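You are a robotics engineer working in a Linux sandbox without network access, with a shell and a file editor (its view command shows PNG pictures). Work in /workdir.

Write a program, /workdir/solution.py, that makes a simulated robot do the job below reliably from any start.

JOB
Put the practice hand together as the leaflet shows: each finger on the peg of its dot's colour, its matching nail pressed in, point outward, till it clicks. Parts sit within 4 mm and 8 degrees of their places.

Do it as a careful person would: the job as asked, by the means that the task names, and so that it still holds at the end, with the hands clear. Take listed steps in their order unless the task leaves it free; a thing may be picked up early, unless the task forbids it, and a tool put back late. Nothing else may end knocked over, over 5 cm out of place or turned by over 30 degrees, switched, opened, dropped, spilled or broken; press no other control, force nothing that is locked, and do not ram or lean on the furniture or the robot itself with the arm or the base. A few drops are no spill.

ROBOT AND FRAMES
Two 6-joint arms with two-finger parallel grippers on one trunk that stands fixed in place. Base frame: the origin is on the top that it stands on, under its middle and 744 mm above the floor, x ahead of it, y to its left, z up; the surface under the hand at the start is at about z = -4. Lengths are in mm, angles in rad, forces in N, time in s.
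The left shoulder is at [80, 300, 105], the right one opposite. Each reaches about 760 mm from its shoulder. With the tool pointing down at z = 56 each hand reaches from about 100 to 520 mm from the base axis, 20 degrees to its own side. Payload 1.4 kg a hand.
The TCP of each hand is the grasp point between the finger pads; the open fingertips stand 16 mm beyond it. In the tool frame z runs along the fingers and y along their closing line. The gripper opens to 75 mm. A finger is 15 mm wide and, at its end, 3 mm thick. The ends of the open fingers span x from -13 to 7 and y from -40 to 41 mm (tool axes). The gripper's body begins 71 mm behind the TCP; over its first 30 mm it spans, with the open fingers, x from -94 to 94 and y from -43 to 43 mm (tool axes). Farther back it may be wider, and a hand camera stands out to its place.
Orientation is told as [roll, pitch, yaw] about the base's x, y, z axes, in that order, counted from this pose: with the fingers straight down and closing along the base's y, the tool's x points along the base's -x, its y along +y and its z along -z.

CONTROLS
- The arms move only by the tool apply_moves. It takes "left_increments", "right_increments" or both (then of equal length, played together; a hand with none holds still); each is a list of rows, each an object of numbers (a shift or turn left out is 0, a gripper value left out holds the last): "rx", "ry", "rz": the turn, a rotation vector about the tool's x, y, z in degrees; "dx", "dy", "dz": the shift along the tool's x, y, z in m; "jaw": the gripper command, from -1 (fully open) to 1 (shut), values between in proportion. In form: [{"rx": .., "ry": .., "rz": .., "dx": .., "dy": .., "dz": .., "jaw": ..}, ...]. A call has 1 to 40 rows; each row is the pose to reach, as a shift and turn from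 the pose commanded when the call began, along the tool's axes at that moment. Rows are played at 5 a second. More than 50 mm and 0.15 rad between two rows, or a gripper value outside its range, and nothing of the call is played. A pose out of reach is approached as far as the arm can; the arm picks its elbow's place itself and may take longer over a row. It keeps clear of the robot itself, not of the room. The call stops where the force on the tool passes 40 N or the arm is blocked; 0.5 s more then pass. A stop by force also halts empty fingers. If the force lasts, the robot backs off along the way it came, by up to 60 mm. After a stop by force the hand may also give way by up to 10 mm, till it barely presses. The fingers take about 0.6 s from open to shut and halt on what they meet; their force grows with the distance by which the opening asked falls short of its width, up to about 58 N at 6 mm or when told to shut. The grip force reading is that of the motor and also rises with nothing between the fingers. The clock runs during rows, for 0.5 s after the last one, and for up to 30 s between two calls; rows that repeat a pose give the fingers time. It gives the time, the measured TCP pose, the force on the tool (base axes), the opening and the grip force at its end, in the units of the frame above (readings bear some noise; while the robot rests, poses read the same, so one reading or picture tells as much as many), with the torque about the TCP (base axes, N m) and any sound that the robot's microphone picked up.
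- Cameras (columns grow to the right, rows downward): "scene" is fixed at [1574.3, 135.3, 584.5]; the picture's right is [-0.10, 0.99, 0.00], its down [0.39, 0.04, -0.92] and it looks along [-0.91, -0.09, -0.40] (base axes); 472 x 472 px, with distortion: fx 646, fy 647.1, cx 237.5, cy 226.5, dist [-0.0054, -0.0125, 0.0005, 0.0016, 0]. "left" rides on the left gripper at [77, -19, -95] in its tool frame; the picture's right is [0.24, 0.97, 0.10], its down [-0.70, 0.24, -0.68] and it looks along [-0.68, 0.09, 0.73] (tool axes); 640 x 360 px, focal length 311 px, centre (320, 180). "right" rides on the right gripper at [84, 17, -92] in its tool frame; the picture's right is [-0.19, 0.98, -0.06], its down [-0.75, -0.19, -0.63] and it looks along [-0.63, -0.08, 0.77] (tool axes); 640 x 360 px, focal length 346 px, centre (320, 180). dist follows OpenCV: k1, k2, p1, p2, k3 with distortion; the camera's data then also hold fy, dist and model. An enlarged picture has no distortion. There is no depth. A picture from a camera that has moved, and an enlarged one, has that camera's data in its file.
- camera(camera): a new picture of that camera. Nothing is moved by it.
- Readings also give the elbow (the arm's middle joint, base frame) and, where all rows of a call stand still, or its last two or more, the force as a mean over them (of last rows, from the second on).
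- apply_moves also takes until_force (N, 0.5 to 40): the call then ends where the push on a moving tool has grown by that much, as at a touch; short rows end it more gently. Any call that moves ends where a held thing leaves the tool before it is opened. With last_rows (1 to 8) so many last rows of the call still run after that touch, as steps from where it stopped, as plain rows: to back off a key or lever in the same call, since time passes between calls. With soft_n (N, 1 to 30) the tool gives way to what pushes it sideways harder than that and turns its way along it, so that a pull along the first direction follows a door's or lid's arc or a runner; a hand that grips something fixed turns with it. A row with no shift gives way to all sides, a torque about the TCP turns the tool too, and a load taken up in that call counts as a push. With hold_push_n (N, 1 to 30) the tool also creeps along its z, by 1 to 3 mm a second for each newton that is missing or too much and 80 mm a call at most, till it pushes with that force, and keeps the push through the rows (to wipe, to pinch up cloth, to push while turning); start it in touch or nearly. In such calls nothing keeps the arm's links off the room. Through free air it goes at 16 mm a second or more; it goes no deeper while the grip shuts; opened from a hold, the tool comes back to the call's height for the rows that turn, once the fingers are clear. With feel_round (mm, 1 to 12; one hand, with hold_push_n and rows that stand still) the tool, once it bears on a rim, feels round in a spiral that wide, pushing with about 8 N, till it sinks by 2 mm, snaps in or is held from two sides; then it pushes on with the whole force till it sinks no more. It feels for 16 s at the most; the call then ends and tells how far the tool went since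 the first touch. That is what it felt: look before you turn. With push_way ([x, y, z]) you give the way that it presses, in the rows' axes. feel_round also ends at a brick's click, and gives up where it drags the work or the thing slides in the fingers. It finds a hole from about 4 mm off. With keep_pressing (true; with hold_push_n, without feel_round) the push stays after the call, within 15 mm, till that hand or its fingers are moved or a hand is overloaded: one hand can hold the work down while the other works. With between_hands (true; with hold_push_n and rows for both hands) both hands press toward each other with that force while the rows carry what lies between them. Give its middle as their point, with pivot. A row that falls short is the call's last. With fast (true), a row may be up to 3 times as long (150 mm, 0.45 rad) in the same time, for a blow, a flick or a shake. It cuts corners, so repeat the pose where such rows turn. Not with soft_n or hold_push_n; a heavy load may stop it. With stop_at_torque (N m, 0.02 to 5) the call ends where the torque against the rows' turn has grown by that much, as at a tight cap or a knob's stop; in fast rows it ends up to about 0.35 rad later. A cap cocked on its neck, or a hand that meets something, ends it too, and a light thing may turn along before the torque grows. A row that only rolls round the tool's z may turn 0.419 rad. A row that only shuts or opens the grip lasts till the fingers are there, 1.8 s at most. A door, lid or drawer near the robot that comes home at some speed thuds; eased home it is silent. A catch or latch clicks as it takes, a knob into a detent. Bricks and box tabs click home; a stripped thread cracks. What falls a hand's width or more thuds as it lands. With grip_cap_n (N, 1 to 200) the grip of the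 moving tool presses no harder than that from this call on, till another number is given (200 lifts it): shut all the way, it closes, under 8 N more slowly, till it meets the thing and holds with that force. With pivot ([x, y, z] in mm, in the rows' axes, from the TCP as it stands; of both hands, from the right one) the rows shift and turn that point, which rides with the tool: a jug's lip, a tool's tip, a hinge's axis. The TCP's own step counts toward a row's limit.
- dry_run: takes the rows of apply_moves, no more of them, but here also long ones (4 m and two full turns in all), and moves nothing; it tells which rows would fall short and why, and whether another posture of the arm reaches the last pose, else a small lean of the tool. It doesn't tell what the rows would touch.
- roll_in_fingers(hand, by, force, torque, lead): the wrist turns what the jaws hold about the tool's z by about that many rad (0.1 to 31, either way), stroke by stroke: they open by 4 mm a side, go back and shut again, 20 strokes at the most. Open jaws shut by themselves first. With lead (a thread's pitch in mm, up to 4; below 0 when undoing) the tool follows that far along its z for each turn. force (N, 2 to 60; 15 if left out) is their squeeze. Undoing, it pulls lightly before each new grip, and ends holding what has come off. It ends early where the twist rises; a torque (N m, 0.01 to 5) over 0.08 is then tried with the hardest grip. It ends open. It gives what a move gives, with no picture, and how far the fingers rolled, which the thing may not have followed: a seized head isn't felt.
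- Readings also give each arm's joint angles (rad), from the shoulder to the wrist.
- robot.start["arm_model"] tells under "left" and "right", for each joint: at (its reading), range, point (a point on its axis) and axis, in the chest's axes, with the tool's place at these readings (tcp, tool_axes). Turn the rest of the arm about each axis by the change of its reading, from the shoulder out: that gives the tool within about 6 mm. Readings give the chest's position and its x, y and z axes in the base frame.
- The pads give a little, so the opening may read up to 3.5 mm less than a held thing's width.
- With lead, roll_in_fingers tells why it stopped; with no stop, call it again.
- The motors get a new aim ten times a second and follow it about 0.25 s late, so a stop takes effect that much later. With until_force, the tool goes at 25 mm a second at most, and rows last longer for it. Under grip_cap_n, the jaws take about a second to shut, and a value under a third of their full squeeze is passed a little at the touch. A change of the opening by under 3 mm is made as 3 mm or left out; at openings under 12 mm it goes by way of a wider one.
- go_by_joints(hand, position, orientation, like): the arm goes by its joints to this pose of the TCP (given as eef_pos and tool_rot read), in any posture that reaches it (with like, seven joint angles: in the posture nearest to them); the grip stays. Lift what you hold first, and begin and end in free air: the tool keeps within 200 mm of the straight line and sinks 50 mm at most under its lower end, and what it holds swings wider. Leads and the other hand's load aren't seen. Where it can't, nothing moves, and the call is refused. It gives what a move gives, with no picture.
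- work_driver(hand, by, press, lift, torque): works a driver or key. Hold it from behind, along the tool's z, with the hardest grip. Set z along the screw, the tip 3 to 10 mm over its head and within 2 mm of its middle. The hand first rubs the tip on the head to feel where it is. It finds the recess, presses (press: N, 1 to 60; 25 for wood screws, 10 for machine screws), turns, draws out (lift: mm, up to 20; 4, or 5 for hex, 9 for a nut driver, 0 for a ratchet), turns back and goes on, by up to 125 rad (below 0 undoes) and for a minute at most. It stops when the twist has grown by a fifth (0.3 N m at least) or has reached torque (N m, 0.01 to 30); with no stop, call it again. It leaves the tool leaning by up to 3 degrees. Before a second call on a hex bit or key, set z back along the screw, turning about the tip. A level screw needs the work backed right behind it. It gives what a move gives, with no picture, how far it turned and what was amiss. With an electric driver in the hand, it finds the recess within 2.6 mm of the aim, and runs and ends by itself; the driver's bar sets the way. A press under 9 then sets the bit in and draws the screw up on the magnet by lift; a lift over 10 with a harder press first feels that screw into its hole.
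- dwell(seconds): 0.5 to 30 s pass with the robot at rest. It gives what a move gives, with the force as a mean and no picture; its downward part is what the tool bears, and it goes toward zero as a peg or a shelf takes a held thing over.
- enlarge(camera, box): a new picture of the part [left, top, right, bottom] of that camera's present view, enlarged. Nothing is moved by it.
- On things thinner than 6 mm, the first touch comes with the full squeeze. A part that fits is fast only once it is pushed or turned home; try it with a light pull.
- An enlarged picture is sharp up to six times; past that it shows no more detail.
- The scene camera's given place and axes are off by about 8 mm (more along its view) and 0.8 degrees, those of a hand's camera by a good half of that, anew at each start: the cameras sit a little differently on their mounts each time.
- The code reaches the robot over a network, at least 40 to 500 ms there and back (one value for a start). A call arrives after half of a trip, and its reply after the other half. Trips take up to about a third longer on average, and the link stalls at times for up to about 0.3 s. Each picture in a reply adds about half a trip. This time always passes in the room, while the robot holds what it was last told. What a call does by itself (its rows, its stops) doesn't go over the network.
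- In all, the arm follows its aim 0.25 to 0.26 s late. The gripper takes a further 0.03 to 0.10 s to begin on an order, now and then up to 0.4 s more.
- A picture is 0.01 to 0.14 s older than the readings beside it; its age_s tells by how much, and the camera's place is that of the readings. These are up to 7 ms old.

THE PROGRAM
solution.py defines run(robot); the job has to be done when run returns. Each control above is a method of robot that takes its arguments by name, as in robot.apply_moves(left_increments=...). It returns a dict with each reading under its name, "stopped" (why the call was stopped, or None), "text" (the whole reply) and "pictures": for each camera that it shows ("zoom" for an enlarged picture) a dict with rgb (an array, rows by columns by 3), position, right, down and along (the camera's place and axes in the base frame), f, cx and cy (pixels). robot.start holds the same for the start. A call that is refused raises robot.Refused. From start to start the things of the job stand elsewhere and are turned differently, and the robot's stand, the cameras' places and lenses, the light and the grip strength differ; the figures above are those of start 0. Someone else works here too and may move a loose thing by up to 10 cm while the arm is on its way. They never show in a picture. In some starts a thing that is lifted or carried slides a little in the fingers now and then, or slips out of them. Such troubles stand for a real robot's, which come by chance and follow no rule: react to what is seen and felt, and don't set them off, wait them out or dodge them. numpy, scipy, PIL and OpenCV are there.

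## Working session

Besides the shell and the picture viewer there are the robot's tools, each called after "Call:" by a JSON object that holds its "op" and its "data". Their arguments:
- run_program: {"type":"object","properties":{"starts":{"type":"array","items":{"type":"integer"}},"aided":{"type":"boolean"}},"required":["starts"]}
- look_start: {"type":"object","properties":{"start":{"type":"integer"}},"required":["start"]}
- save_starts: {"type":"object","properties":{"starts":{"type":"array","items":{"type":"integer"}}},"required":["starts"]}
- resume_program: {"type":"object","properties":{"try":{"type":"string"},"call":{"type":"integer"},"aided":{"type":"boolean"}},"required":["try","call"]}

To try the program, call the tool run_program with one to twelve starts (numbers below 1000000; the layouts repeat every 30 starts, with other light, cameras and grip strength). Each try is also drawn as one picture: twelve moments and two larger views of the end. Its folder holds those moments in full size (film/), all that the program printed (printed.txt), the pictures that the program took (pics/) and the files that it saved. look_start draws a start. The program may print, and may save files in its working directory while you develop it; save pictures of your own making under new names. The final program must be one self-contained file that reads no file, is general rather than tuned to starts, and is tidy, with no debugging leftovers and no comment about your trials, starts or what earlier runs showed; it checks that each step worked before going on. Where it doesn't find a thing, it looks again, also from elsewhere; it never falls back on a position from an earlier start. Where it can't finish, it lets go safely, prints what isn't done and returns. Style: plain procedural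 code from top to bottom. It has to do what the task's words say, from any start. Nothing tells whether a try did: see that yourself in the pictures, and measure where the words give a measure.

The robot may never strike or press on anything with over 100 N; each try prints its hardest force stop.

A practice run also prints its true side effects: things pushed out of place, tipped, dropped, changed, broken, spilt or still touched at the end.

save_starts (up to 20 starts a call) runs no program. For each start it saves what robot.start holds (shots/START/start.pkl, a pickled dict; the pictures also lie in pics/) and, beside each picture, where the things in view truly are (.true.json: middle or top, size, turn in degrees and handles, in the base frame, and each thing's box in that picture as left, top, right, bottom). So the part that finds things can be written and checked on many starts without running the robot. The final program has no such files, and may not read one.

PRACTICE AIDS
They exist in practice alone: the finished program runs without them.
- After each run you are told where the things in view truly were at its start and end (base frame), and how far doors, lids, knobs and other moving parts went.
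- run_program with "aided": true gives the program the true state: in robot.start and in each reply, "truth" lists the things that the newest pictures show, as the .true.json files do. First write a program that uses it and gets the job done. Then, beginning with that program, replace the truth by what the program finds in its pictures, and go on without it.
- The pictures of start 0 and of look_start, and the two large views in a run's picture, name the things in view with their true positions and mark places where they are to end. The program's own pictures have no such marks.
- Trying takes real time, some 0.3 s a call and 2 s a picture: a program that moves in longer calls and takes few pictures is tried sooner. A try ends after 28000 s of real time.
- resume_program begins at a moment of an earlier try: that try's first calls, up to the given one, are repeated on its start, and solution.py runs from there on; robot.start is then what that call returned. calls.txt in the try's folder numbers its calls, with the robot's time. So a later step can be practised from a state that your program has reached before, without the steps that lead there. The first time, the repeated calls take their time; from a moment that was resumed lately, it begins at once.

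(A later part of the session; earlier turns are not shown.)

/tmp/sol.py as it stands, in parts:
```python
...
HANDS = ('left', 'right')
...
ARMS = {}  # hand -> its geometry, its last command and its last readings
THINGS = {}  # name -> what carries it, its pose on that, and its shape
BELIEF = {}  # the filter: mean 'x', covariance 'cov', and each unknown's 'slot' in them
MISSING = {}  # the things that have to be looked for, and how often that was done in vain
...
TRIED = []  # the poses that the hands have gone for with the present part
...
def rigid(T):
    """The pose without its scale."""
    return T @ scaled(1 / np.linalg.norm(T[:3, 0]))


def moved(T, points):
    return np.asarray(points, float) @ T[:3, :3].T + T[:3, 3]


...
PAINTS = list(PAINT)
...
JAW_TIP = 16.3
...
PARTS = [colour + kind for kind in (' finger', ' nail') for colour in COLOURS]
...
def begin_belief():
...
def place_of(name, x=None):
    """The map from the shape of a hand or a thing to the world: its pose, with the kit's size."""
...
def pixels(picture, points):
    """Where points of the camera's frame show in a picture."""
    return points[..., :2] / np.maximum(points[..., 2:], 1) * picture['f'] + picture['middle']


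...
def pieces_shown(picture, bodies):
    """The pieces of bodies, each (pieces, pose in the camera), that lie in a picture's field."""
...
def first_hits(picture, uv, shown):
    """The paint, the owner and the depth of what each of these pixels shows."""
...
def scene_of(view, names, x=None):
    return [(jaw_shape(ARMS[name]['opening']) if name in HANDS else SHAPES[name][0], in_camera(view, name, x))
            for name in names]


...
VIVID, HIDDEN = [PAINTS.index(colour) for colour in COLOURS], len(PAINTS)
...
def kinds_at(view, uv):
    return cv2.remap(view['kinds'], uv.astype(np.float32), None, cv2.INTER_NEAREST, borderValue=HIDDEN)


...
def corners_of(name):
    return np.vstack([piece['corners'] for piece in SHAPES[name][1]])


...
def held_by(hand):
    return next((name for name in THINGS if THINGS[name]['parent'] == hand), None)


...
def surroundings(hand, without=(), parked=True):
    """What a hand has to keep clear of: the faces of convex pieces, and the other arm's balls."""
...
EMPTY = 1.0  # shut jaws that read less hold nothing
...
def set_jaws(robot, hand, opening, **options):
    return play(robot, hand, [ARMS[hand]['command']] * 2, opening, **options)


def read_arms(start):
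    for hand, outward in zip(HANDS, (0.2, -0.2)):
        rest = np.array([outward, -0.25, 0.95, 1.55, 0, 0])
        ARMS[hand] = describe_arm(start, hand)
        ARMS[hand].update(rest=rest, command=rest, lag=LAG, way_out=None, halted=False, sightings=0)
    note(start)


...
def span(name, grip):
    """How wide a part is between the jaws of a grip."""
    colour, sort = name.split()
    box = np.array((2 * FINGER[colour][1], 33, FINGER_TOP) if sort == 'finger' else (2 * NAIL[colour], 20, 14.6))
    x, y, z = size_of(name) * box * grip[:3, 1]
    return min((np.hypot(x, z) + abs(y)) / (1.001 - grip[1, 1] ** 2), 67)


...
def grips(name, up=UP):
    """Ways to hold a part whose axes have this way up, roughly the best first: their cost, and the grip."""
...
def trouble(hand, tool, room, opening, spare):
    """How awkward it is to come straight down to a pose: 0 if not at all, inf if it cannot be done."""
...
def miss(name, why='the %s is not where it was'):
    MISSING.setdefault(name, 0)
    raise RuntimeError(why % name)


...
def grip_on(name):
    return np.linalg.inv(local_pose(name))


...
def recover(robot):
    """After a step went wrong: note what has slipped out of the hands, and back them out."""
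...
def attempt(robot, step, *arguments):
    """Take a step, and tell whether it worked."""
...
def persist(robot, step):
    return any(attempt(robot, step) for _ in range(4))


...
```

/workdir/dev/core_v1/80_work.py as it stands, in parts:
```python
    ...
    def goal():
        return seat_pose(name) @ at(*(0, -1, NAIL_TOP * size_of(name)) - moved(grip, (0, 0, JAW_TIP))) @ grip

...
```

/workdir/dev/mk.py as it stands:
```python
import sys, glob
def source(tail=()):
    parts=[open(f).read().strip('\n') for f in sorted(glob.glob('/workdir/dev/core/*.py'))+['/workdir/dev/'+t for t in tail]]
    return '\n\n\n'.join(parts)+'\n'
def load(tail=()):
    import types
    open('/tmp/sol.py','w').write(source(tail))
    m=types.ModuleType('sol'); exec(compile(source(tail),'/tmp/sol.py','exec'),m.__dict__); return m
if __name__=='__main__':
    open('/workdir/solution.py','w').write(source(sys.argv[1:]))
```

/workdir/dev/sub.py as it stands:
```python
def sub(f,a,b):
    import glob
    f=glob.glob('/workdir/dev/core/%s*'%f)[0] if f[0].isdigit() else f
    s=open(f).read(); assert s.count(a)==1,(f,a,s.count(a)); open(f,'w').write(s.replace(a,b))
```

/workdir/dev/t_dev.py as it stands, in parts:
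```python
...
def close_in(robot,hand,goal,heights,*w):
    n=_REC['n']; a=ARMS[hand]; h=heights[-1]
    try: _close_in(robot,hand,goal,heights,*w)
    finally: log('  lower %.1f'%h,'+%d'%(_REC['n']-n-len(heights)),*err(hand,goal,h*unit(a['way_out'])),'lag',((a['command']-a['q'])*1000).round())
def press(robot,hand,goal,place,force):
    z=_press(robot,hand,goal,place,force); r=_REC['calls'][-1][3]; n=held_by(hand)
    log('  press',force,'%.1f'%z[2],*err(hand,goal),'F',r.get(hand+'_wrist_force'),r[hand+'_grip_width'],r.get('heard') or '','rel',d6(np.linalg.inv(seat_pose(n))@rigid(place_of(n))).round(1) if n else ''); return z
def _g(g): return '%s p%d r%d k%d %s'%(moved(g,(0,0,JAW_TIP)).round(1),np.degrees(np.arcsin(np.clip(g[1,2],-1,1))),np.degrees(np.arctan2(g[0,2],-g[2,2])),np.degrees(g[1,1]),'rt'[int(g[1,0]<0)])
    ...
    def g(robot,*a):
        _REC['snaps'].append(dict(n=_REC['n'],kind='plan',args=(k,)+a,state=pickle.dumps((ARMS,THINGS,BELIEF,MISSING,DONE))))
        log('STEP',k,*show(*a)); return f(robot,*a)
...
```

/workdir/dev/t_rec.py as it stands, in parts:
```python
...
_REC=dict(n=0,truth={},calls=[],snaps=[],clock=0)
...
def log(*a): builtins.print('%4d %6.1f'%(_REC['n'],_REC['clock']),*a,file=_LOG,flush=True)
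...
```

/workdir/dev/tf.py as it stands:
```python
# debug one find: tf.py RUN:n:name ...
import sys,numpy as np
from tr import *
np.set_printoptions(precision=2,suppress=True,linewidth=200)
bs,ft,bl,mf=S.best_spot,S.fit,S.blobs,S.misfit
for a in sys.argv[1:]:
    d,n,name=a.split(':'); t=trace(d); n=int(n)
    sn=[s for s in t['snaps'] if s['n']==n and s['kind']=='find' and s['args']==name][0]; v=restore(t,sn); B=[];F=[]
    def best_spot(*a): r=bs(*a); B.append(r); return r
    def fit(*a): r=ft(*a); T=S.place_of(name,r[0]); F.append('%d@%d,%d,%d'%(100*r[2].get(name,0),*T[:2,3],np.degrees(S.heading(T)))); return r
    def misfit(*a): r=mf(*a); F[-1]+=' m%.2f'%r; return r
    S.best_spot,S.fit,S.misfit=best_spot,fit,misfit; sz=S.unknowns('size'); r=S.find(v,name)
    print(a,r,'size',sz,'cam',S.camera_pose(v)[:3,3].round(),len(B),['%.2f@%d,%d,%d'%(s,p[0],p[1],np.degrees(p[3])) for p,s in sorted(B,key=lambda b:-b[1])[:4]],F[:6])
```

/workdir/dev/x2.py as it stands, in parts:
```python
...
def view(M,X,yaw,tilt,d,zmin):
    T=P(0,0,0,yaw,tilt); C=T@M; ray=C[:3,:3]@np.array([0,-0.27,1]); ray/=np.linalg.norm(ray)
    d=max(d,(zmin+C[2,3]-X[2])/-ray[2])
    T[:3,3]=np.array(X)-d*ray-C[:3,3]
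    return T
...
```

```bash
cd /workdir/dev; grep -E "find|STEP" ../runs/025_start162/log.txt | awk '$1<200' | sed -E 's/ +/ /g; s/array//' | cut -c1-100; python3 tf.py 025_start162:147:holder 025_start162:53:holder 025_start162:511:holder 025_start162:533:holder; cat tv.py; python3 tv.py 025_start162:147 025_start162:53 025_start162:511 025_start162:533
```

```text
 19 16.0 find l teal finger True tef:35 (None, ([412., 43., -0., 0., 0., 78.]))
 19 16.0 find l yellow finger True yef:36 (None, ([221., 122., 0., -0., -0., 50.]))
 19 16.0 find l purple finger True puf:38 (None, ([ 332., -8., 0., 0., -0., -115.]))
 19 16.0 find l red finger True ref:30 (None, ([273., -66., 0., -0., -0., 90.]))
 30 21.3 find l yellow finger True yef:39 (None, ([225., 125., 0., -0., -0., 50.]))
 42 32.0 find r board True bob:78 (None, ([ 248., -229., 0., 0., 0., -175.]))
 42 32.0 find r leaflet True lel:21 (None, ([ 570., -228., 0., 0., -0., -90.]))
 42 32.0 find r blue finger True blf:26 (None, ([ 405., -178., 0., 0., 0., -178.]))
 42 32.0 find r red finger True ref:39 (None, ([276., -68., 0., -0., -0., 91.]))
 53 38.4 find r board True bob:92 (None, ([ 249., -228., -0., -0., 0., -177.]))
 53 38.4 find r holder False hoh:48 
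 66 51.5 find l leaflet True lel:16 (None, ([ 578., -233., -0., -0., 0., -91.]))
 147 118.5 find r holder True hoh:100 (None, ([ 569., -461., 0., 0., -0., -117.]))
 199 177.2 STEP pick teal finger right [ 0. -15.7 4.7] p-16 r0 k0 r None
025_start162:147:holder True size [-0.01  0.05] cam [ 387. -297.  441.] 2 ['0.94@237,-473,265', '0.78@550,-455,244'] ['72@236,-472,-95', '100@569,-460,-117']
025_start162:53:holder False size [-0.    0.05] cam [221. -50. 431.] 2 ['0.87@238,-476,83', '0.60@632,-551,228'] ['48@235,-474,84']
025_start162:511:holder False size [0.   0.06] cam [ 325. -262.  384.] 0 [] []
025_start162:533:holder False size [0.   0.06] cam [ 229. -416.  264.] 1 ['0.75@290,-488,262'] []
# overlays after the fit: tv.py RUN:n ...
import sys,os
from tr import *
if os.path.exists('/workdir/pics/m.png'): os.remove('/workdir/pics/m.png')
ims=[]
for a in sys.argv[1:]:
    d,n=a.split(':'); t=trace(d); sn=snap(t,int(n)); v=restore(t,sn); names=sn['args'][0]
    x,cov,sh=S.fit(v,names,min(max(S.doubt_of(v,k) for k in names),25)); S.BELIEF['x']=x; print(a,{k:round(float(s),2) for k,s in sh.items()})
    ims.append(viz.overlay(S,v,names,1))
mont(ims,'/workdir/pics/m.png',2 if len(ims)<5 else 3,1 if len(ims)<5 else .8)
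025_start162:147 {'board': 0.78}Traceback (most recent call last):
  File "/workdir/dev/tv.py", line 9, in <module>
    ims.append(viz.overlay(S,v,names,1))
               ~~~~~~~~~~~^^^^^^^^^^^^^
  File "/workdir/dev/viz.py", line 3, in overlay
    p=view['pictures'][k]; im=p['rgb'][...,::-1].copy()
      ~~~~~~~~~~~~~~~~^^^
IndexError: list index out of range
```

View /workdir/pics/m.png

```text
The path /workdir/pics/m.png does not exist. Please provide a valid path.
```

```bash
cd /workdir/dev; python3 tr.py 025_start162 1 147 53 511 533; cat core/40_outline.py
```

```text
# ---------------------------------------------------------------- measuring by outlines

def tones(rgb):
    """Two hues and a brightness, whose differences do not depend on the light."""
    r, g, b = np.moveaxis(np.log(np.asarray(rgb, np.float32) + 14), -1, 0)
    return np.stack([(r - b) * .707, (r + b - 2 * g) * .408, (r + g + b) * .2], -1)


TONE = tones(list(PAINT.values()))


def pixels(picture, points):
    """Where points of the camera's frame show in a picture."""
    return points[..., :2] / np.maximum(points[..., 2:], 1) * picture['f'] + picture['middle']


def rays(picture, uv):
    return np.c_[(uv - picture['middle']) / picture['f'], np.ones(len(uv))]


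def camera_pose(view, x=None):
    hand = view['hand']
    return place_of(hand, x) @ ARMS[hand]['mount'] @ twist(unknowns(hand, x)[LENS])


def in_camera(view, name, x=None):
    return np.linalg.solve(camera_pose(view, x), place_of(name, x))


def lens_of(picture):
    return dict(f=picture['f'], middle=np.array([picture['cx'], picture['cy']]) - 0.5,
                size=np.array(picture['rgb'].shape[1::-1]))


def develop(picture):
    return dict(lens_of(picture), rgb=picture['rgb'])


def take_view(robot, hand):
    restart(BELIEF['slot'][hand][WOBBLE], WOBBLE_SPREAD)
    picture = develop(listen(robot.camera(camera=hand))['pictures'][hand])
    return dict(hand=hand, pictures=[picture])


def enlarge(robot, view, middle, half_height):
    """Add to a view the enlarged picture around a pixel."""
    size = view['pictures'][0]['size']
    half = size / size[1] * np.clip(half_height, size[1] / 12, size[1] / 2)
    middle = np.clip(middle, half, size - half)
    box = [int(round(v)) for v in np.r_[middle - half, middle + half]]
    view['pictures'].append(develop(listen(robot.enlarge(camera=view['hand'], box=box))['pictures']['zoom']))


def enlarge_on(robot, view, points, border):
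    """Add to a view the enlarged picture that holds some places, with a border in mm."""
    picture, seen = view['pictures'][0], moved(np.linalg.inv(camera_pose(view)), points)
    uv = pixels(picture, seen)
    half = np.ptp(uv, axis=0) / 2 + border * picture['f'] / max(seen[:, 2].mean(), 50)
    enlarge(robot, view, (uv.min(0) + uv.max(0)) / 2, max(half[0] * 9 / 16, half[1]))


def pieces_shown(picture, bodies):
    """The pieces of bodies, each (pieces, pose in the camera), that lie in a picture's field."""
    shown = []
    for index, (pieces, T) in enumerate(bodies):
        back = np.linalg.inv(T)
        for piece in pieces:
            seen = moved(T, piece['corners'])
            uv = pixels(picture, seen)
            if seen[:, 2].max() > 15 and (uv.max(0) > 0).all() and (uv.min(0) < picture['size']).all():
                shown.append((index, piece, back, uv, seen[:, 2]))
    return shown


def first_hits(picture, uv, shown):
    """The paint, the owner and the depth of what each of these pixels shows."""
    way, depth = rays(picture, uv), np.full(len(uv), np.inf)
    paint, owner = np.zeros(len(uv), int), np.full(len(uv), -1)
    for index, piece, back, corners, _ in shown:
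        near = np.flatnonzero(((uv >= corners.min(0)) & (uv <= corners.max(0))).all(1))
        if len(near):
            slope = way[near] @ (piece['faces'][:, :3] @ back[:3, :3]).T + 1e-12
            cut = -(piece['faces'] @ back[:, 3]) / slope
            enter, leave = np.where(slope < 0, cut, 0).max(1), np.where(slope > 0, cut, np.inf).min(1)
            hit = (enter < leave) & (enter - piece['lead'] < depth[near])
            near = near[hit]
            depth[near], paint[near], owner[near] = enter[hit] - piece['lead'], piece['paint'], index
    return paint, owner, depth


def outline(picture, bodies, wanted):
    """Points along the visible outlines of the first `wanted` bodies, each (pieces, pose in the camera).

    A row holds: the point on its body, its pixel, the outward normal, the body, the trust, and
    the paints inside and outside.
    """
    shown, rows = pieces_shown(picture, bodies), [np.zeros((0, 10))]
    for index, piece, _, uv, depth in shown:
        if index >= wanted or piece['trust'] == 0:
            continue
        i = cv2.convexHull(uv.astype(np.float32), returnPoints=False)[:, 0]
        j = np.roll(i, -1)
        length = np.linalg.norm(uv[j] - uv[i], axis=1) * (np.minimum(depth[i], depth[j]) > 10)
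        begin = np.r_[0, np.cumsum(length)]
        step = np.clip(begin[-1] / 20, 2, 6)
        along = np.arange(step / 2, begin[-1], step)
        side = np.searchsorted(begin, along, side='right') - 1
        i, j, share = i[side], j[side], (along - begin[side]) / length[side]
        run = uv[j] - uv[i]
        deep = (share * depth[i] / (share * depth[i] + (1 - share) * depth[j]))[:, None]
        rows.append(np.c_[piece['corners'][i] * (1 - deep) + piece['corners'][j] * deep,
                          uv[i] + share[:, None] * run, run[:, ::-1] * [1, -1] / length[side, None],
                          np.tile([index, piece['trust'], piece['paint']], (len(i), 1))])
    rows = np.vstack(rows)
    rows = rows[((rows[:, 3:5] > 4) & (rows[:, 3:5] < picture['size'] - 5)).all(1)]
    probes = np.vstack([rows[:, 3:5] + k * rows[:, 5:7] for k in (-1.0, 0.3, 2.5)])
    paint, owner, _ = (a.reshape(3, -1) for a in first_hits(picture, probes, shown))
    keep = (owner[0] == rows[:, 7]) & (paint[0] == rows[:, 9]) & (paint[1] == paint[2])
    keep &= np.linalg.norm(TONE[paint[0]] - TONE[paint[2]], axis=1) > 0.12
    return np.c_[rows, paint[2]][keep]


def edges(soft, rows, span):
    """How far along its normal each outline point's edge shows, in pixels, and how clearly."""
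    steps, each = np.arange(-span - 4, span + 5), np.arange(len(rows))
    grid = (rows[:, None, 3:5] + steps[:, None] * rows[:, None, 5:7]).astype(np.float32)
    rgb = cv2.remap(soft, grid, None, cv2.INTER_LINEAR, borderMode=cv2.BORDER_REPLICATE)
    contrast = TONE[rows[:, 9].astype(int)] - TONE[rows[:, 10].astype(int)]
    full = np.linalg.norm(contrast, axis=1)
    level = np.einsum('nsk,nk->ns', tones(rgb), contrast / full[:, None] ** 2)
    level = (level[:, :-2] + level[:, 1:-1] + level[:, 2:]) / 3
    fall = level[:, 1:-5] - level[:, 5:-1]
    best = np.argmax(fall * (1 - 0.4 * (steps[4:-4] / span) ** 2), axis=1)
    near = rgb[each[:, None], best[:, None] + np.arange(9)]
    level = np.einsum('nsk,nk->ns', near, near[:, 1:3].mean(1) - near[:, 6:8].mean(1))
    slope = level[:, :-2] - level[:, 2:]
    peak = np.argmax(slope[:, 1:-1], axis=1) + 1
    a, b, c = slope[each, peak - 1], slope[each, peak], slope[each, peak + 1]
    offset = best - span + peak - 3 + np.clip(0.5 * (a - c) / np.minimum(a - 2 * b + c, -1e-6), -1, 1)
    strength = fall[each, best] * (best > 0) * (best < 2 * span)
    return offset, np.where(strength > np.minimum(0.2, 0.11 / full), np.minimum(2 * strength, 1), 0)


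def sensitivity(view, name):
    """The unknowns that move a thing in a camera's frame, and how each changes its pose there."""
    slot = np.sort(np.concatenate([BELIEF['slot'][key] for key in {view['hand'], 'size', *carriers(name)}]))
    nudged = BELIEF['x'] + 1e-5 * np.eye(len(BELIEF['x']))[slot]
    change = np.array([in_camera(view, name, x) for x in nudged]) - in_camera(view, name)
    return slot, change[:, :3].reshape(-1, 12).T / 1e-5


def scene_of(view, names, x=None):
    return [(jaw_shape(ARMS[name]['opening']) if name in HANDS else SHAPES[name][0], in_camera(view, name, x))
            for name in names]


def doubt_of(view, name):
    """How far, in mm, a thing may show from where it is expected in a view."""
    slot, link = sensitivity(view, name)
    corners = corners_of(name) if name in NAMES else np.zeros((1, 3))
    J = np.einsum('ijs,nj->nis', link.reshape(3, 4, -1)[:2], np.c_[corners, np.ones(len(corners))])
    return 1 + 2.5 * np.sqrt(((J @ BELIEF['cov'][np.ix_(slot, slot)]) * J).sum((1, 2)).mean())


def fit(view, names, doubt, guess=None):
    """Fit things to a view, from the belief or a guess that has them up to `doubt` mm off.

    Gives the new mean and covariance, and the share of each thing's outline that was found.
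    """
    start, cov = BELIEF['x'], BELIEF['cov']
    x, links = start if guess is None else guess, [sensitivity(view, name) for name in names]
    bodies = names + [other for other in [*HANDS, *THINGS] if other not in names]
    softs = [cv2.GaussianBlur(p['rgb'].astype(np.float32), (0, 0), 0.8) for p in view['pictures']]
    for width in [doubt] + [w for w in doubt * 0.62 ** np.arange(12) if w > 0.5] + [0.4, 0.4]:
        scene = scene_of(view, bodies, x)
        H, g, tally = np.zeros_like(cov), np.zeros_like(x), np.zeros((len(names), 2))
        for picture, soft in zip(view['pictures'], softs):
            found = outline(picture, scene, len(names))
            for index, (slot, link) in enumerate(links):
                rows = found[found[:, 7] == index]
                if not len(rows):
                    continue
                seen = moved(scene[index][1], rows[:, :3])
                zoom = picture['f'] / seen[:, 2]
                trust = rows[:, 8] * np.where((rows[:, 2] < 4.5) & (names[index] in NAMES), 0.5, 1)
                noise = np.hypot(0.5, 0.1 * zoom / trust)
                span = int(np.clip(np.median(np.maximum(width * zoom, 2.5 * noise)), 3, 90))
                offset, clear = edges(soft, rows, span)
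                weight = 0.1 * clear * trust / noise ** 2
                weight /= (1 + (offset / np.maximum(1.5 * noise, 0.5 * span * (width > 0.5))) ** 2) ** 2
                normal = rows[:, 5:7]
                slope = zoom[:, None] * np.c_[normal, -(normal * seen[:, :2]).sum(1) / seen[:, 2]]
                J = (slope[:, :, None] * np.c_[rows[:, :3], np.ones(len(rows))][:, None]).reshape(-1, 12) @ link
                H[np.ix_(slot, slot)] += J.T @ (J * weight[:, None])
                g[slot] += J.T @ (weight * offset)
                tally[index] += trust @ ((clear > 0) & (abs(offset) < 2.2 * noise)), trust.sum()
        gain = np.linalg.solve(np.eye(len(x)) + cov @ H, cov)
        x = start + gain @ (g + H @ (x - start))
    shares = {name: good / count for name, (good, count) in zip(names, tally) if count > 8}
    return x, (gain + gain.T) / 2, shares


def enough(name):
    """The share of its outline that has to show for a thing to count as seen."""
    return 0.45 if carriers(name)[-1] in HANDS else 0.7 if name in PARTS else 0.5


def measure(view, names, least=None):
    """Update the belief by those of the things that a view confirms, and give their names."""
    names = list(names)
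    while names:
        x, cov, shares = fit(view, names, min(max(doubt_of(view, name) for name in names), 25))
        unseen = [name for name in shares if shares[name] < (least or enough(name))]
        if not unseen:
            BELIEF.update(x=x, cov=cov)
            return list(shares)
        names.remove(min(unseen, key=shares.get))
    return []
```

View /workdir/pics/m.png

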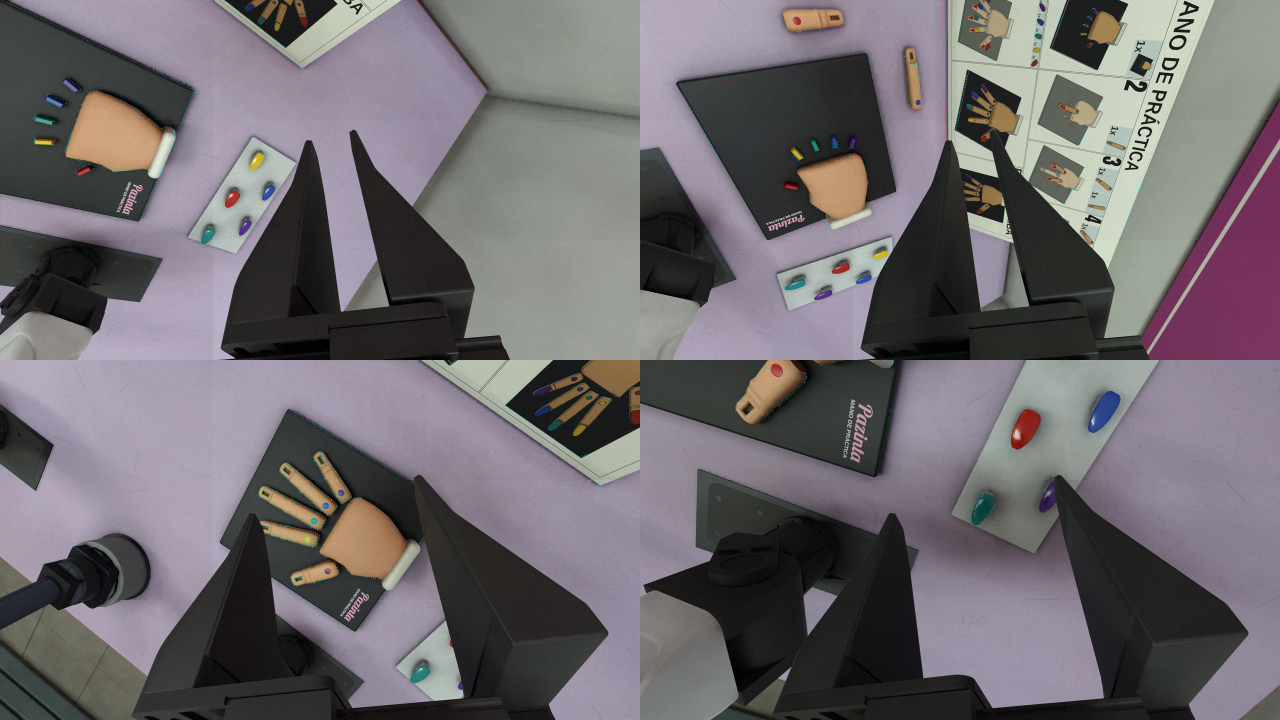

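```bash
cd /workdir/dev; python3 - <<'E'
from sub import sub
sub('45', '''def misfit(view, name, x):
    """How much of a part shows the wrong colour. A finger has to show its own dot or, rolled over, show whole."""
    picture, bodies = view['pictures'][0], scene_of(view, dict.fromkeys([name, *THINGS]), x)
    corners = pixels(picture, moved(bodies[0][1], corners_of(name)))
    uv = np.stack(np.meshgrid(*np.linspace(corners.min(0), corners.max(0), 90).T), -1)
    paint, owner, _ = first_hits(picture, uv.reshape(-1, 2), pieces_shown(picture, bodies))
    seen, colour, finger = kinds_at(view, uv).ravel()[owner == 0], PAINTS.index(name.split()[0]), 'finger' in name
    own, foreign = seen == colour, np.isin(seen, VIVID) & (seen != colour)
    wrong = (own != (paint[owner == 0] == colour)) * (5 if finger else 2) + 10 * foreign
''', '''def paints_on(view, name, x):
    """The paints that a thing should show at pixels all over it, and the kinds of paint seen there."""
    picture, bodies = view['pictures'][0], scene_of(view, dict.fromkeys([name, *THINGS]), x)
    corners = pixels(picture, moved(bodies[0][1], corners_of(name)))
    uv = np.stack(np.meshgrid(*np.linspace(corners.min(0), corners.max(0), 90).T), -1)
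    shown = pieces_shown(picture, bodies if name in PARTS else bodies[:1])
    paint, owner, _ = first_hits(picture, uv.reshape(-1, 2), shown)
    return paint[owner == 0], kinds_at(view, uv).ravel()[owner == 0]


def misfit(view, name, x):
    """How much of a part shows the wrong colour, or inf if what shows is another thing.

    The holder has to show a nail, and a finger its own dot or, rolled over, its whole body.
    """
    paint, seen = paints_on(view, name, x)
    if name not in PARTS:
        return np.inf if name == 'holder' and np.isin(seen, VIVID).sum() < 20 else 0
    colour, finger = PAINTS.index(name.split()[0]), name.endswith('finger')
    own, foreign = seen == colour, np.isin(seen, VIVID) & (seen != colour)
    wrong = (own != (paint == colour)) * (5 if finger else 2) + 10 * foreign
''')
sub('45', "wrong = misfit(view, name, x) if name in PARTS and parent not in HANDS else 0", "wrong = 0 if parent in HANDS else misfit(view, name, x)")
sub('70', '''        BELIEF['unseen'][:] = 1
    MISSING[name] += 1
''', '''        BELIEF['unseen'][:] = 1
    if count == 3 and 'holder' in clues:
        MISSING.setdefault('holder', 0)
    MISSING[name] += 1
''')
sub('80', '''        close_in(robot, hand, rigid(place_of(name)) @ grip, distances, tolerance)
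    set_jaws(robot, hand, 0)
    if ARMS[hand]['opening'] < EMPTY:
        miss(name, 'the jaws have missed the %s')
''', '''        goal = rigid(place_of(name)) @ grip
        MISSING.setdefault(name, 0)  # it may get pushed away till it is in the jaws
        close_in(robot, hand, goal, distances, tolerance)
    if THINGS[name]['parent'] is None and abs(goal[2, 1]) > 0.25:
        press(robot, hand, goal, moved(goal, (0, 0, JAW_TIP)), 2)  # the lower jaw has to slide along the table
    set_jaws(robot, hand, 0)
    if ARMS[hand]['opening'] < EMPTY:
        miss(name, 'the jaws have missed the %s')
    del MISSING[name]
''')
sub('60', "np.arange(-3, 4) * 0.26, np.arange(-3, 4) * 0.18, 1.5", "np.arange(-2, 3) * 0.26, np.arange(-4, 5) * 0.18, 1.5")
sub('60', "(-3.5 if sort == 'finger'", "(-7 if sort == 'finger'")
E
python3 tf.py 025_start162:147:holder
cat > t_tilt.py <<'E'
def _run(robot):
    begin_belief(); read_arms(robot.start); persist(robot, raise_arms); persist(robot, survey)
    rng=np.random.default_rng(int(abs(robot.start['left_eef_pos'][0]*1000+robot.start['right_eef_pos'][2]*10)))
    while _REC['n']<620:
        held=[h for h in HANDS if held_by(h)]
        if held: attempt(robot,put_aside,held_by(held[0]),held[0]); recover(robot); continue
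        names=[n for n in PARTS[:5] if n not in MISSING and rigid(place_of(n))[2,2]>.9]
        lost=[n for n in PARTS[:5] if MISSING.get(n,9)<2]
        if lost and len(names)<3: attempt(robot,look_for,lost[0]); continue
        names=names or [n for n in PARTS[:5] if n not in MISSING]
        if not names: break
        name=names[rng.integers(len(names))]; here=rigid(place_of(name))
        t,k=[(21,0),(31,0),(41,0),(31,0),(41,0),(21,14),(31,14),(41,14)][rng.integers(8)]
        G=[g for c,g in grips(name,here[2,:3]) if abs(np.degrees(np.arcsin(abs(g[::2,1]).min()))-t)<3 and abs(np.degrees(np.arcsin(abs(g[1,1])))-k)<5 and abs(g[1,2])<.45 and -26<moved(g,(0,0,JAW_TIP))[1]<-8]
        rooms={h:surroundings(h,[name]) for h in HANDS}
        o=next(((h,G[i]) for i in rng.permutation(len(G)) for h in HANDS if trouble(h,here@G[i],rooms[h],span(name,G[i])+8,1)<1.5),None)
        if o is None: _REC['miss']=_REC.get('miss',0)+1; assert _REC['miss']<200; continue
        TRIED.clear(); ok=attempt(robot,pick,name,*o); log('TRIAL',t,k,ok,'up%.1f'%here[2,2],name,_g(o[1]),'->',_g(grip_on(name)) if ok else '',ARMS[o[0]]['opening']); recover(robot)
    persist(robot,stand_back)
E
python3 mk.py t_rec.py t_dev.py t_tilt.py
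```

```text
025_start162:147:holder True size [-0.01  0.05] cam [ 387. -297.  441.] 2 ['0.94@237,-473,265', '0.78@550,-455,244'] ['72@236,-472,-95 m0.00', '100@569,-460,-117 m0.00']
```

Call:
{"op": "run_program", "data": {"starts": [1,4,5,8,14,0,3,2], "aided": true}}

```text
start 1: the program ran to its end; ended at 844 s after 647 calls; force stops 0; side effects: none; picture: runs/026_start1/film.png
truly, at the start (base frame, mm): practice hand board middle [323.0, 25.0, 24.0], turned -92.0 degrees; practice thumb middle [188.0, 319.0, 9.0], turned 69.0 degrees; practice index finger middle [315.0, 185.0, 9.0], turned 72.0 degrees; practice middle finger middle [372.0, 407.0, 9.0], turned 89.0 degrees; practice ring finger middle [360.0, 289.0, 9.0], turned 36.0 degrees; practice little finger middle [180.0, 185.0, 9.0], turned -107.0 degrees; red false nail middle [303.0, -202.0, 16.0], turned -130.0 degrees; yellow false nail middle [356.0, -247.0, 16.0], turned -130.0 degrees; teal false nail middle [251.0, -158.0, 16.0], turned -130.0 degrees; blue false nail middle [301.0, -259.0, 16.0], turned -130.0 degrees; purple false nail middle [248.0, -214.0, 16.0], turned -130.0 degrees; nail holder middle [292.0, -222.0, 8.0], turned -130.0 degrees; leaflet middle [584.0, -81.0, 127.0], turned -88.0 degrees
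truly, at the end (base frame, mm): practice hand board middle [323.0, 25.0, 24.0], turned -92.0 degrees; practice thumb middle [134.0, 289.0, 9.0], turned 96.0 degrees; practice index finger middle [113.0, -51.0, 9.0], turned 6.0 degrees; practice middle finger middle [439.0, 370.0, 9.0], turned 159.0 degrees; practice ring finger middle [372.0, 263.0, 9.0], turned -162.0 degrees; practice little finger middle [238.0, 59.0, 18.0], turned 93.0 degrees; red false nail middle [303.0, -202.0, 16.0], turned -130.0 degrees; yellow false nail middle [356.0, -247.0, 16.0], turned -130.0 degrees; teal false nail middle [251.0, -158.0, 16.0], turned -130.0 degrees; blue false nail middle [301.0, -259.0, 16.0], turned -130.0 degrees; purple false nail middle [248.0, -214.0, 16.0], turned -130.0 degrees; nail holder middle [292.0, -222.0, 8.0], turned -130.0 degrees
0 done 647 calls 817 s

start 4: the program ran to its end; ended at 715 s after 626 calls; force stops 1, the hardest at 40 N; side effects: none; picture: runs/026_start4/film.png
truly, at the start (base frame, mm): practice hand board middle [311.0, -25.0, 18.0], turned -88.0 degrees; practice thumb middle [120.0, 206.0, 1.0], turned 124.0 degrees; practice index finger middle [452.0, 256.0, 1.0], turned 160.0 degrees; practice middle finger middle [202.0, 315.0, 1.0], turned -95.0 degrees; practice ring finger middle [344.0, 143.0, 1.0], turned 37.0 degrees; practice little finger middle [479.0, 166.0, 1.0], turned 30.0 degrees; red false nail middle [341.0, -229.0, 9.0], turned -92.0 degrees; yellow false nail middle [413.0, -231.0, 9.0], turned -92.0 degrees; teal false nail middle [268.0, -226.0, 9.0], turned -92.0 degrees; blue false nail middle [375.0, -277.0, 9.0], turned -92.0 degrees; purple false nail middle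 [303.0, -275.0, 9.0], turned -92.0 degrees; nail holder middle [344.0, -252.0, 0.0], turned -92.0 degrees; leaflet middle [639.0, 7.0, 127.0], turned -90.0 degrees
truly, at the end (base frame, mm): practice hand board middle [311.0, -25.0, 18.0], turned -88.0 degrees; practice thumb middle [109.0, 204.0, 1.0], turned 138.0 degrees; practice index finger middle [442.0, 196.0, 1.0], turned 26.0 degrees; practice middle finger middle [162.0, 112.0, 1.0], turned 102.0 degrees; practice ring finger middle [93.0, -79.0, 1.0], turned -40.0 degrees; practice little finger middle [533.0, 185.0, 1.0], turned 1.0 degrees; red false nail middle [341.0, -229.0, 9.0], turned -92.0 degrees; yellow false nail middle [413.0, -231.0, 9.0], turned -92.0 degrees; teal false nail middle [268.0, -226.0, 9.0], turned -92.0 degrees; blue false nail middle [375.0, -277.0, 9.0], turned -92.0 degrees; purple false nail middle [303.0, -275.0, 9.0], turned -92.0 degrees; nail holder middle [344.0, -252.0, 0.0], turned -92.0 degrees
0 done 626 calls 706 s

start 5: the program ran to its end; ended at 847 s after 634 calls; force stops 0; side effects: none; picture: runs/026_start5/film.png
truly, at the start (base frame, mm): practice hand board middle [382.0, -114.0, 17.0], turned -106.0 degrees; practice thumb middle [170.0, -80.0, 1.0], turned 39.0 degrees; practice index finger middle [328.0, 141.0, 1.0], turned -97.0 degrees; practice middle finger middle [502.0, 126.0, 1.0], turned -78.0 degrees; practice ring finger middle [230.0, 15.0, 1.0], turned 23.0 degrees; practice little finger middle [349.0, 206.0, 1.0], turned 17.0 degrees; red false nail middle [382.0, -288.0, 8.0], turned -121.0 degrees; yellow false nail middle [443.0, -325.0, 8.0], turned -121.0 degrees; teal false nail middle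 [321.0, -250.0, 8.0], turned -121.0 degrees; blue false nail middle [389.0, -346.0, 8.0], turned -121.0 degrees; nail holder middle [374.0, -310.0, 0.0], turned -121.0 degrees; leaflet middle [623.0, -174.0, 117.0], turned -96.0 degrees
truly, at the end (base frame, mm): practice hand board middle [382.0, -114.0, 17.0], turned -106.0 degrees; practice thumb middle [429.0, 122.0, 1.0], turned -36.0 degrees; practice index finger middle [382.0, -272.0, -1.0], turned 140.0 degrees; practice middle finger middle [272.0, 133.0, 1.0], turned -142.0 degrees; practice ring finger middle [227.0, 45.0, 1.0], turned 127.0 degrees; practice little finger middle [184.0, -80.0, 1.0], turned -40.0 degrees; red false nail middle [381.0, -300.0, 0.0], turned 57.0 degrees; teal false nail middle [311.0, -271.0, 8.0], turned -122.0 degrees; nail holder middle [362.0, -331.0, 0.0], turned -122.0 degrees; leaflet middle [623.0, -174.0, 117.0], turned -96.0 degrees
0 done 634 calls 876 s

start 8: the program ran to its end; ended at 726 s after 626 calls; force stops 0; side effects: none; picture: runs/026_start8/film.png
truly, at the start (base frame, mm): practice hand board middle [382.0, -48.0, 23.0], turned -86.0 degrees; practice thumb middle [217.0, -213.0, 6.0], turned -16.0 degrees; practice index finger middle [255.0, 186.0, 6.0], turned -94.0 degrees; practice middle finger middle [530.0, -32.0, 6.0], turned 10.0 degrees; practice ring finger middle [382.0, 313.0, 6.0], turned -149.0 degrees; practice little finger middle [350.0, 181.0, 6.0], turned 2.0 degrees; red false nail middle [436.0, -277.0, 14.0], turned -101.0 degrees; yellow false nail middle [512.0, -291.0, 14.0], turned -101.0 degrees; teal false nail middle [361.0, -262.0, 14.0], turned -101.0 degrees; blue false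 nail middle [465.0, -333.0, 14.0], turned -101.0 degrees; purple false nail middle [389.0, -319.0, 14.0], turned -101.0 degrees; nail holder middle [436.0, -302.0, 5.0], turned -101.0 degrees; leaflet middle [654.0, -74.0, 121.0], turned -86.0 degrees
truly, at the end (base frame, mm): practice hand board middle [382.0, -48.0, 23.0], turned -86.0 degrees; practice thumb middle [208.0, -211.0, 6.0], turned -5.0 degrees; practice index finger middle [319.0, 128.0, 6.0], turned -119.0 degrees; practice middle finger middle [530.0, -32.0, 6.0], turned 10.0 degrees; practice ring finger middle [427.0, 256.0, 6.0], turned -178.0 degrees; practice little finger middle [176.0, 37.0, 6.0], turned 142.0 degrees; red false nail middle [436.0, -277.0, 14.0], turned -101.0 degrees; yellow false nail middle [512.0, -291.0, 14.0], turned -101.0 degrees; teal false nail middle [361.0, -262.0, 14.0], turned -101.0 degrees; blue false nail middle [465.0, -333.0, 14.0], turned -101.0 degrees; purple false nail middle [389.0, -319.0, 14.0], turned -101.0 degrees; nail holder middle [436.0, -302.0, 5.0], turned -101.0 degrees
0 done 626 calls 730 s

start 14: the program ran to its end; ended at 718 s after 621 calls; force stops 0; side effects: none; picture: runs/026_start14/film.png
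truly, at the start (base frame, mm): practice hand board middle [317.0, 25.0, 22.0], turned -92.0 degrees; practice thumb middle [378.0, 174.0, 5.0], turned 102.0 degrees; practice index finger middle [287.0, 287.0, 5.0], turned -38.0 degrees; practice middle finger middle [273.0, 179.0, 5.0], turned 79.0 degrees; practice ring finger middle [85.0, 53.0, 5.0], turned 28.0 degrees; practice little finger middle [376.0, 340.0, 5.0], turned -140.0 degrees; red false nail middle [311.0, -195.0, 13.0], turned -82.0 degrees; yellow false nail middle [387.0, -184.0, 13.0], turned -82.0 degrees; teal false nail middle [236.0, -205.0, 13.0], turned -82.0 degrees; blue false nail middle [356.0, -239.0, 13.0], turned -82.0 degrees; purple false nail middle [281.0, -249.0, 13.0], turned -82.0 degrees; nail holder middle [320.0, -219.0, 4.0], turned -82.0 degrees; leaflet middle [576.0, 64.0, 131.0], turned -79.0 degrees
truly, at the end (base frame, mm): practice hand board middle [317.0, 25.0, 22.0], turned -92.0 degrees; practice thumb middle [322.0, 185.0, 5.0], turned 85.0 degrees; practice index finger middle [354.0, 285.0, 5.0], turned -128.0 degrees; practice middle finger middle [102.0, -111.0, 5.0], turned -13.0 degrees; practice ring finger middle [102.0, 77.0, 5.0], turned -39.0 degrees; practice little finger middle [402.0, 342.0, 5.0], turned -147.0 degrees; red false nail middle [311.0, -195.0, 13.0], turned -82.0 degrees; yellow false nail middle [387.0, -184.0, 13.0], turned -82.0 degrees; teal false nail middle [236.0, -205.0, 13.0], turned -82.0 degrees; blue false nail middle [356.0, -239.0, 13.0], turned -82.0 degrees; purple false nail middle [281.0, -249.0, 13.0], turned -82.0 degrees; nail holder middle [320.0, -219.0, 4.0], turned -82.0 degrees
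0 done 621 calls 699 s

start 0: the program ran to its end; ended at 691 s after 622 calls; force stops 0; side effects: none; picture: runs/026_start0/film.png
truly, at the start (base frame, mm): practice hand board middle [409.0, 93.0, 21.0], turned 30.0 degrees; practice thumb middle [602.0, -81.0, 5.0], turned 118.0 degrees; practice index finger middle [396.0, -149.0, 5.0], turned 17.0 degrees; practice middle finger middle [763.0, -98.0, 5.0], turned 114.0 degrees; practice ring finger middle [588.0, -211.0, 5.0], turned -71.0 degrees; practice little finger middle [715.0, -202.0, 5.0], turned 18.0 degrees; red false nail middle [174.0, -19.0, 13.0], turned 173.0 degrees; yellow false nail middle [165.0, -87.0, 13.0], turned 173.0 degrees; teal false nail middle [182.0, 48.0, 13.0], turned 173.0 degrees; blue false nail middle [126.0, -48.0, 13.0], turned 173.0 degrees; purple false nail middle [134.0, 20.0, 13.0], turned 173.0 degrees; leaflet middle [444.0, -374.0, 123.0], turned 175.0 degrees; nail holder middle [151.0, -21.0, 4.0], turned 173.0 degrees
truly, at the end (base frame, mm): practice hand board middle [409.0, 93.0, 21.0], turned 30.0 degrees; practice thumb middle [623.0, -93.0, 5.0], turned 143.0 degrees; practice index finger middle [368.0, -145.0, 5.0], turned -147.0 degrees; practice middle finger middle [763.0, -98.0, 5.0], turned 114.0 degrees; practice ring finger middle [334.0, 208.0, 4.0], turned -173.0 degrees; practice little finger middle [292.0, -30.0, 5.0], turned 64.0 degrees; red false nail middle [174.0, -19.0, 13.0], turned 173.0 degrees; yellow false nail middle [165.0, -87.0, 13.0], turned 173.0 degrees; teal false nail middle [182.0, 48.0, 13.0], turned 173.0 degrees; blue false nail middle [126.0, -48.0, 13.0], turned 173.0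 degrees; purple false nail middle [134.0, 20.0, 13.0], turned 173.0 degrees; leaflet middle [444.0, -374.0, 123.0], turned 175.0 degrees
0 done 622 calls 711 s

start 3: the program ran to its end; ended at 671 s after 626 calls; force stops 0; side effects: none; picture: runs/026_start3/film.png
truly, at the start (base frame, mm): practice hand board middle [375.0, -111.0, 22.0], turned -13.0 degrees; practice thumb middle [552.0, -222.0, 7.0], turned 123.0 degrees; practice index finger middle [518.0, 117.0, 7.0], turned 27.0 degrees; practice middle finger middle [510.0, 3.0, 7.0], turned 73.0 degrees; practice ring finger middle [587.0, -119.0, 7.0], turned 57.0 degrees; practice little finger middle [677.0, -226.0, 7.0], turned -176.0 degrees; red false nail middle [183.0, -77.0, 14.0], turned -168.0 degrees; yellow false nail middle [197.0, -144.0, 14.0], turned -168.0 degrees; teal false nail middle [169.0, -9.0, 14.0], turned -168.0 degrees; blue false nail middle [146.0, -120.0, 14.0], turned -168.0 degrees; purple false nail middle [132.0, -52.0, 14.0], turned -168.0 degrees; leaflet middle [424.0, -371.0, 121.0], turned 173.0 degrees; nail holder middle [162.0, -86.0, 6.0], turned -168.0 degrees
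truly, at the end (base frame, mm): practice hand board middle [375.0, -111.0, 22.0], turned -13.0 degrees; practice thumb middle [567.0, -243.0, 7.0], turned 89.0 degrees; practice index finger middle [533.0, 134.0, 7.0], turned 21.0 degrees; practice middle finger middle [249.0, 4.0, 7.0], turned -13.0 degrees; practice ring finger middle [334.0, 122.0, 7.0], turned 159.0 degrees; practice little finger middle [419.0, 86.0, 7.0], turned 63.0 degrees; red false nail middle [183.0, -77.0, 14.0], turned -168.0 degrees; yellow false nail middle [197.0, -144.0, 14.0], turned -168.0 degrees; teal false nail middle [169.0, -9.0, 14.0], turned -168.0 degrees; blue false nail middle [146.0, -120.0, 14.0], turned -168.0 degrees; purple false nail middle [132.0, -52.0, 14.0], turned -168.0 degrees; leaflet middle [424.0, -371.0, 121.0], turned 173.0 degrees
0 done 626 calls 687 s

start 2: the program ran to its end; ended at 862 s after 636 calls; force stops 0; side effects: none; picture: runs/026_start2/film.png
truly, at the start (base frame, mm): practice hand board middle [376.0, 13.0, 17.0], turned -94.0 degrees; practice thumb middle [443.0, 220.0, 1.0], turned -177.0 degrees; practice index finger middle [136.0, 211.0, 1.0], turned -87.0 degrees; practice middle finger middle [293.0, 371.0, 1.0], turned -59.0 degrees; practice ring finger middle [303.0, 215.0, 1.0], turned 166.0 degrees; practice little finger middle [468.0, 412.0, 1.0], turned 157.0 degrees; red false nail middle [405.0, -166.0, 9.0], turned -103.0 degrees; yellow false nail middle [475.0, -183.0, 9.0], turned -103.0 degrees; teal false nail middle [335.0, -150.0, 9.0], turned -103.0 degrees; blue false nail middle [430.0, -220.0, 9.0], turned -103.0 degrees; purple false nail middle [360.0, -203.0, 9.0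], turned -103.0 degrees; nail holder middle [404.0, -190.0, 0.0], turned -103.0 degrees; leaflet middle [648.0, 17.0, 123.0], turned -91.0 degrees
truly, at the end (base frame, mm): practice hand board middle [376.0, 13.0, 17.0], turned -94.0 degrees; practice thumb middle [340.0, 232.0, 1.0], turned 152.0 degrees; practice index finger middle [176.0, 26.0, 1.0], turned -97.0 degrees; practice middle finger middle [377.0, 376.0, 1.0], turned -158.0 degrees; practice ring finger middle [429.0, 224.0, 1.0], turned 158.0 degrees; practice little finger middle [476.0, 379.0, 1.0], turned -165.0 degrees; red false nail middle [405.0, -166.0, 9.0], turned -103.0 degrees; yellow false nail middle [475.0, -183.0, 9.0], turned -103.0 degrees; teal false nail middle [335.0, -150.0, 9.0], turned -103.0 degrees; blue false nail middle [430.0, -220.0, 9.0], turned -103.0 degrees; purple false nail middle [360.0, -203.0, 9.0], turned -103.0 degrees; nail holder middle [404.0, -190.0, 0.0], turned -103.0 degrees
0 done 636 calls 821 s
```

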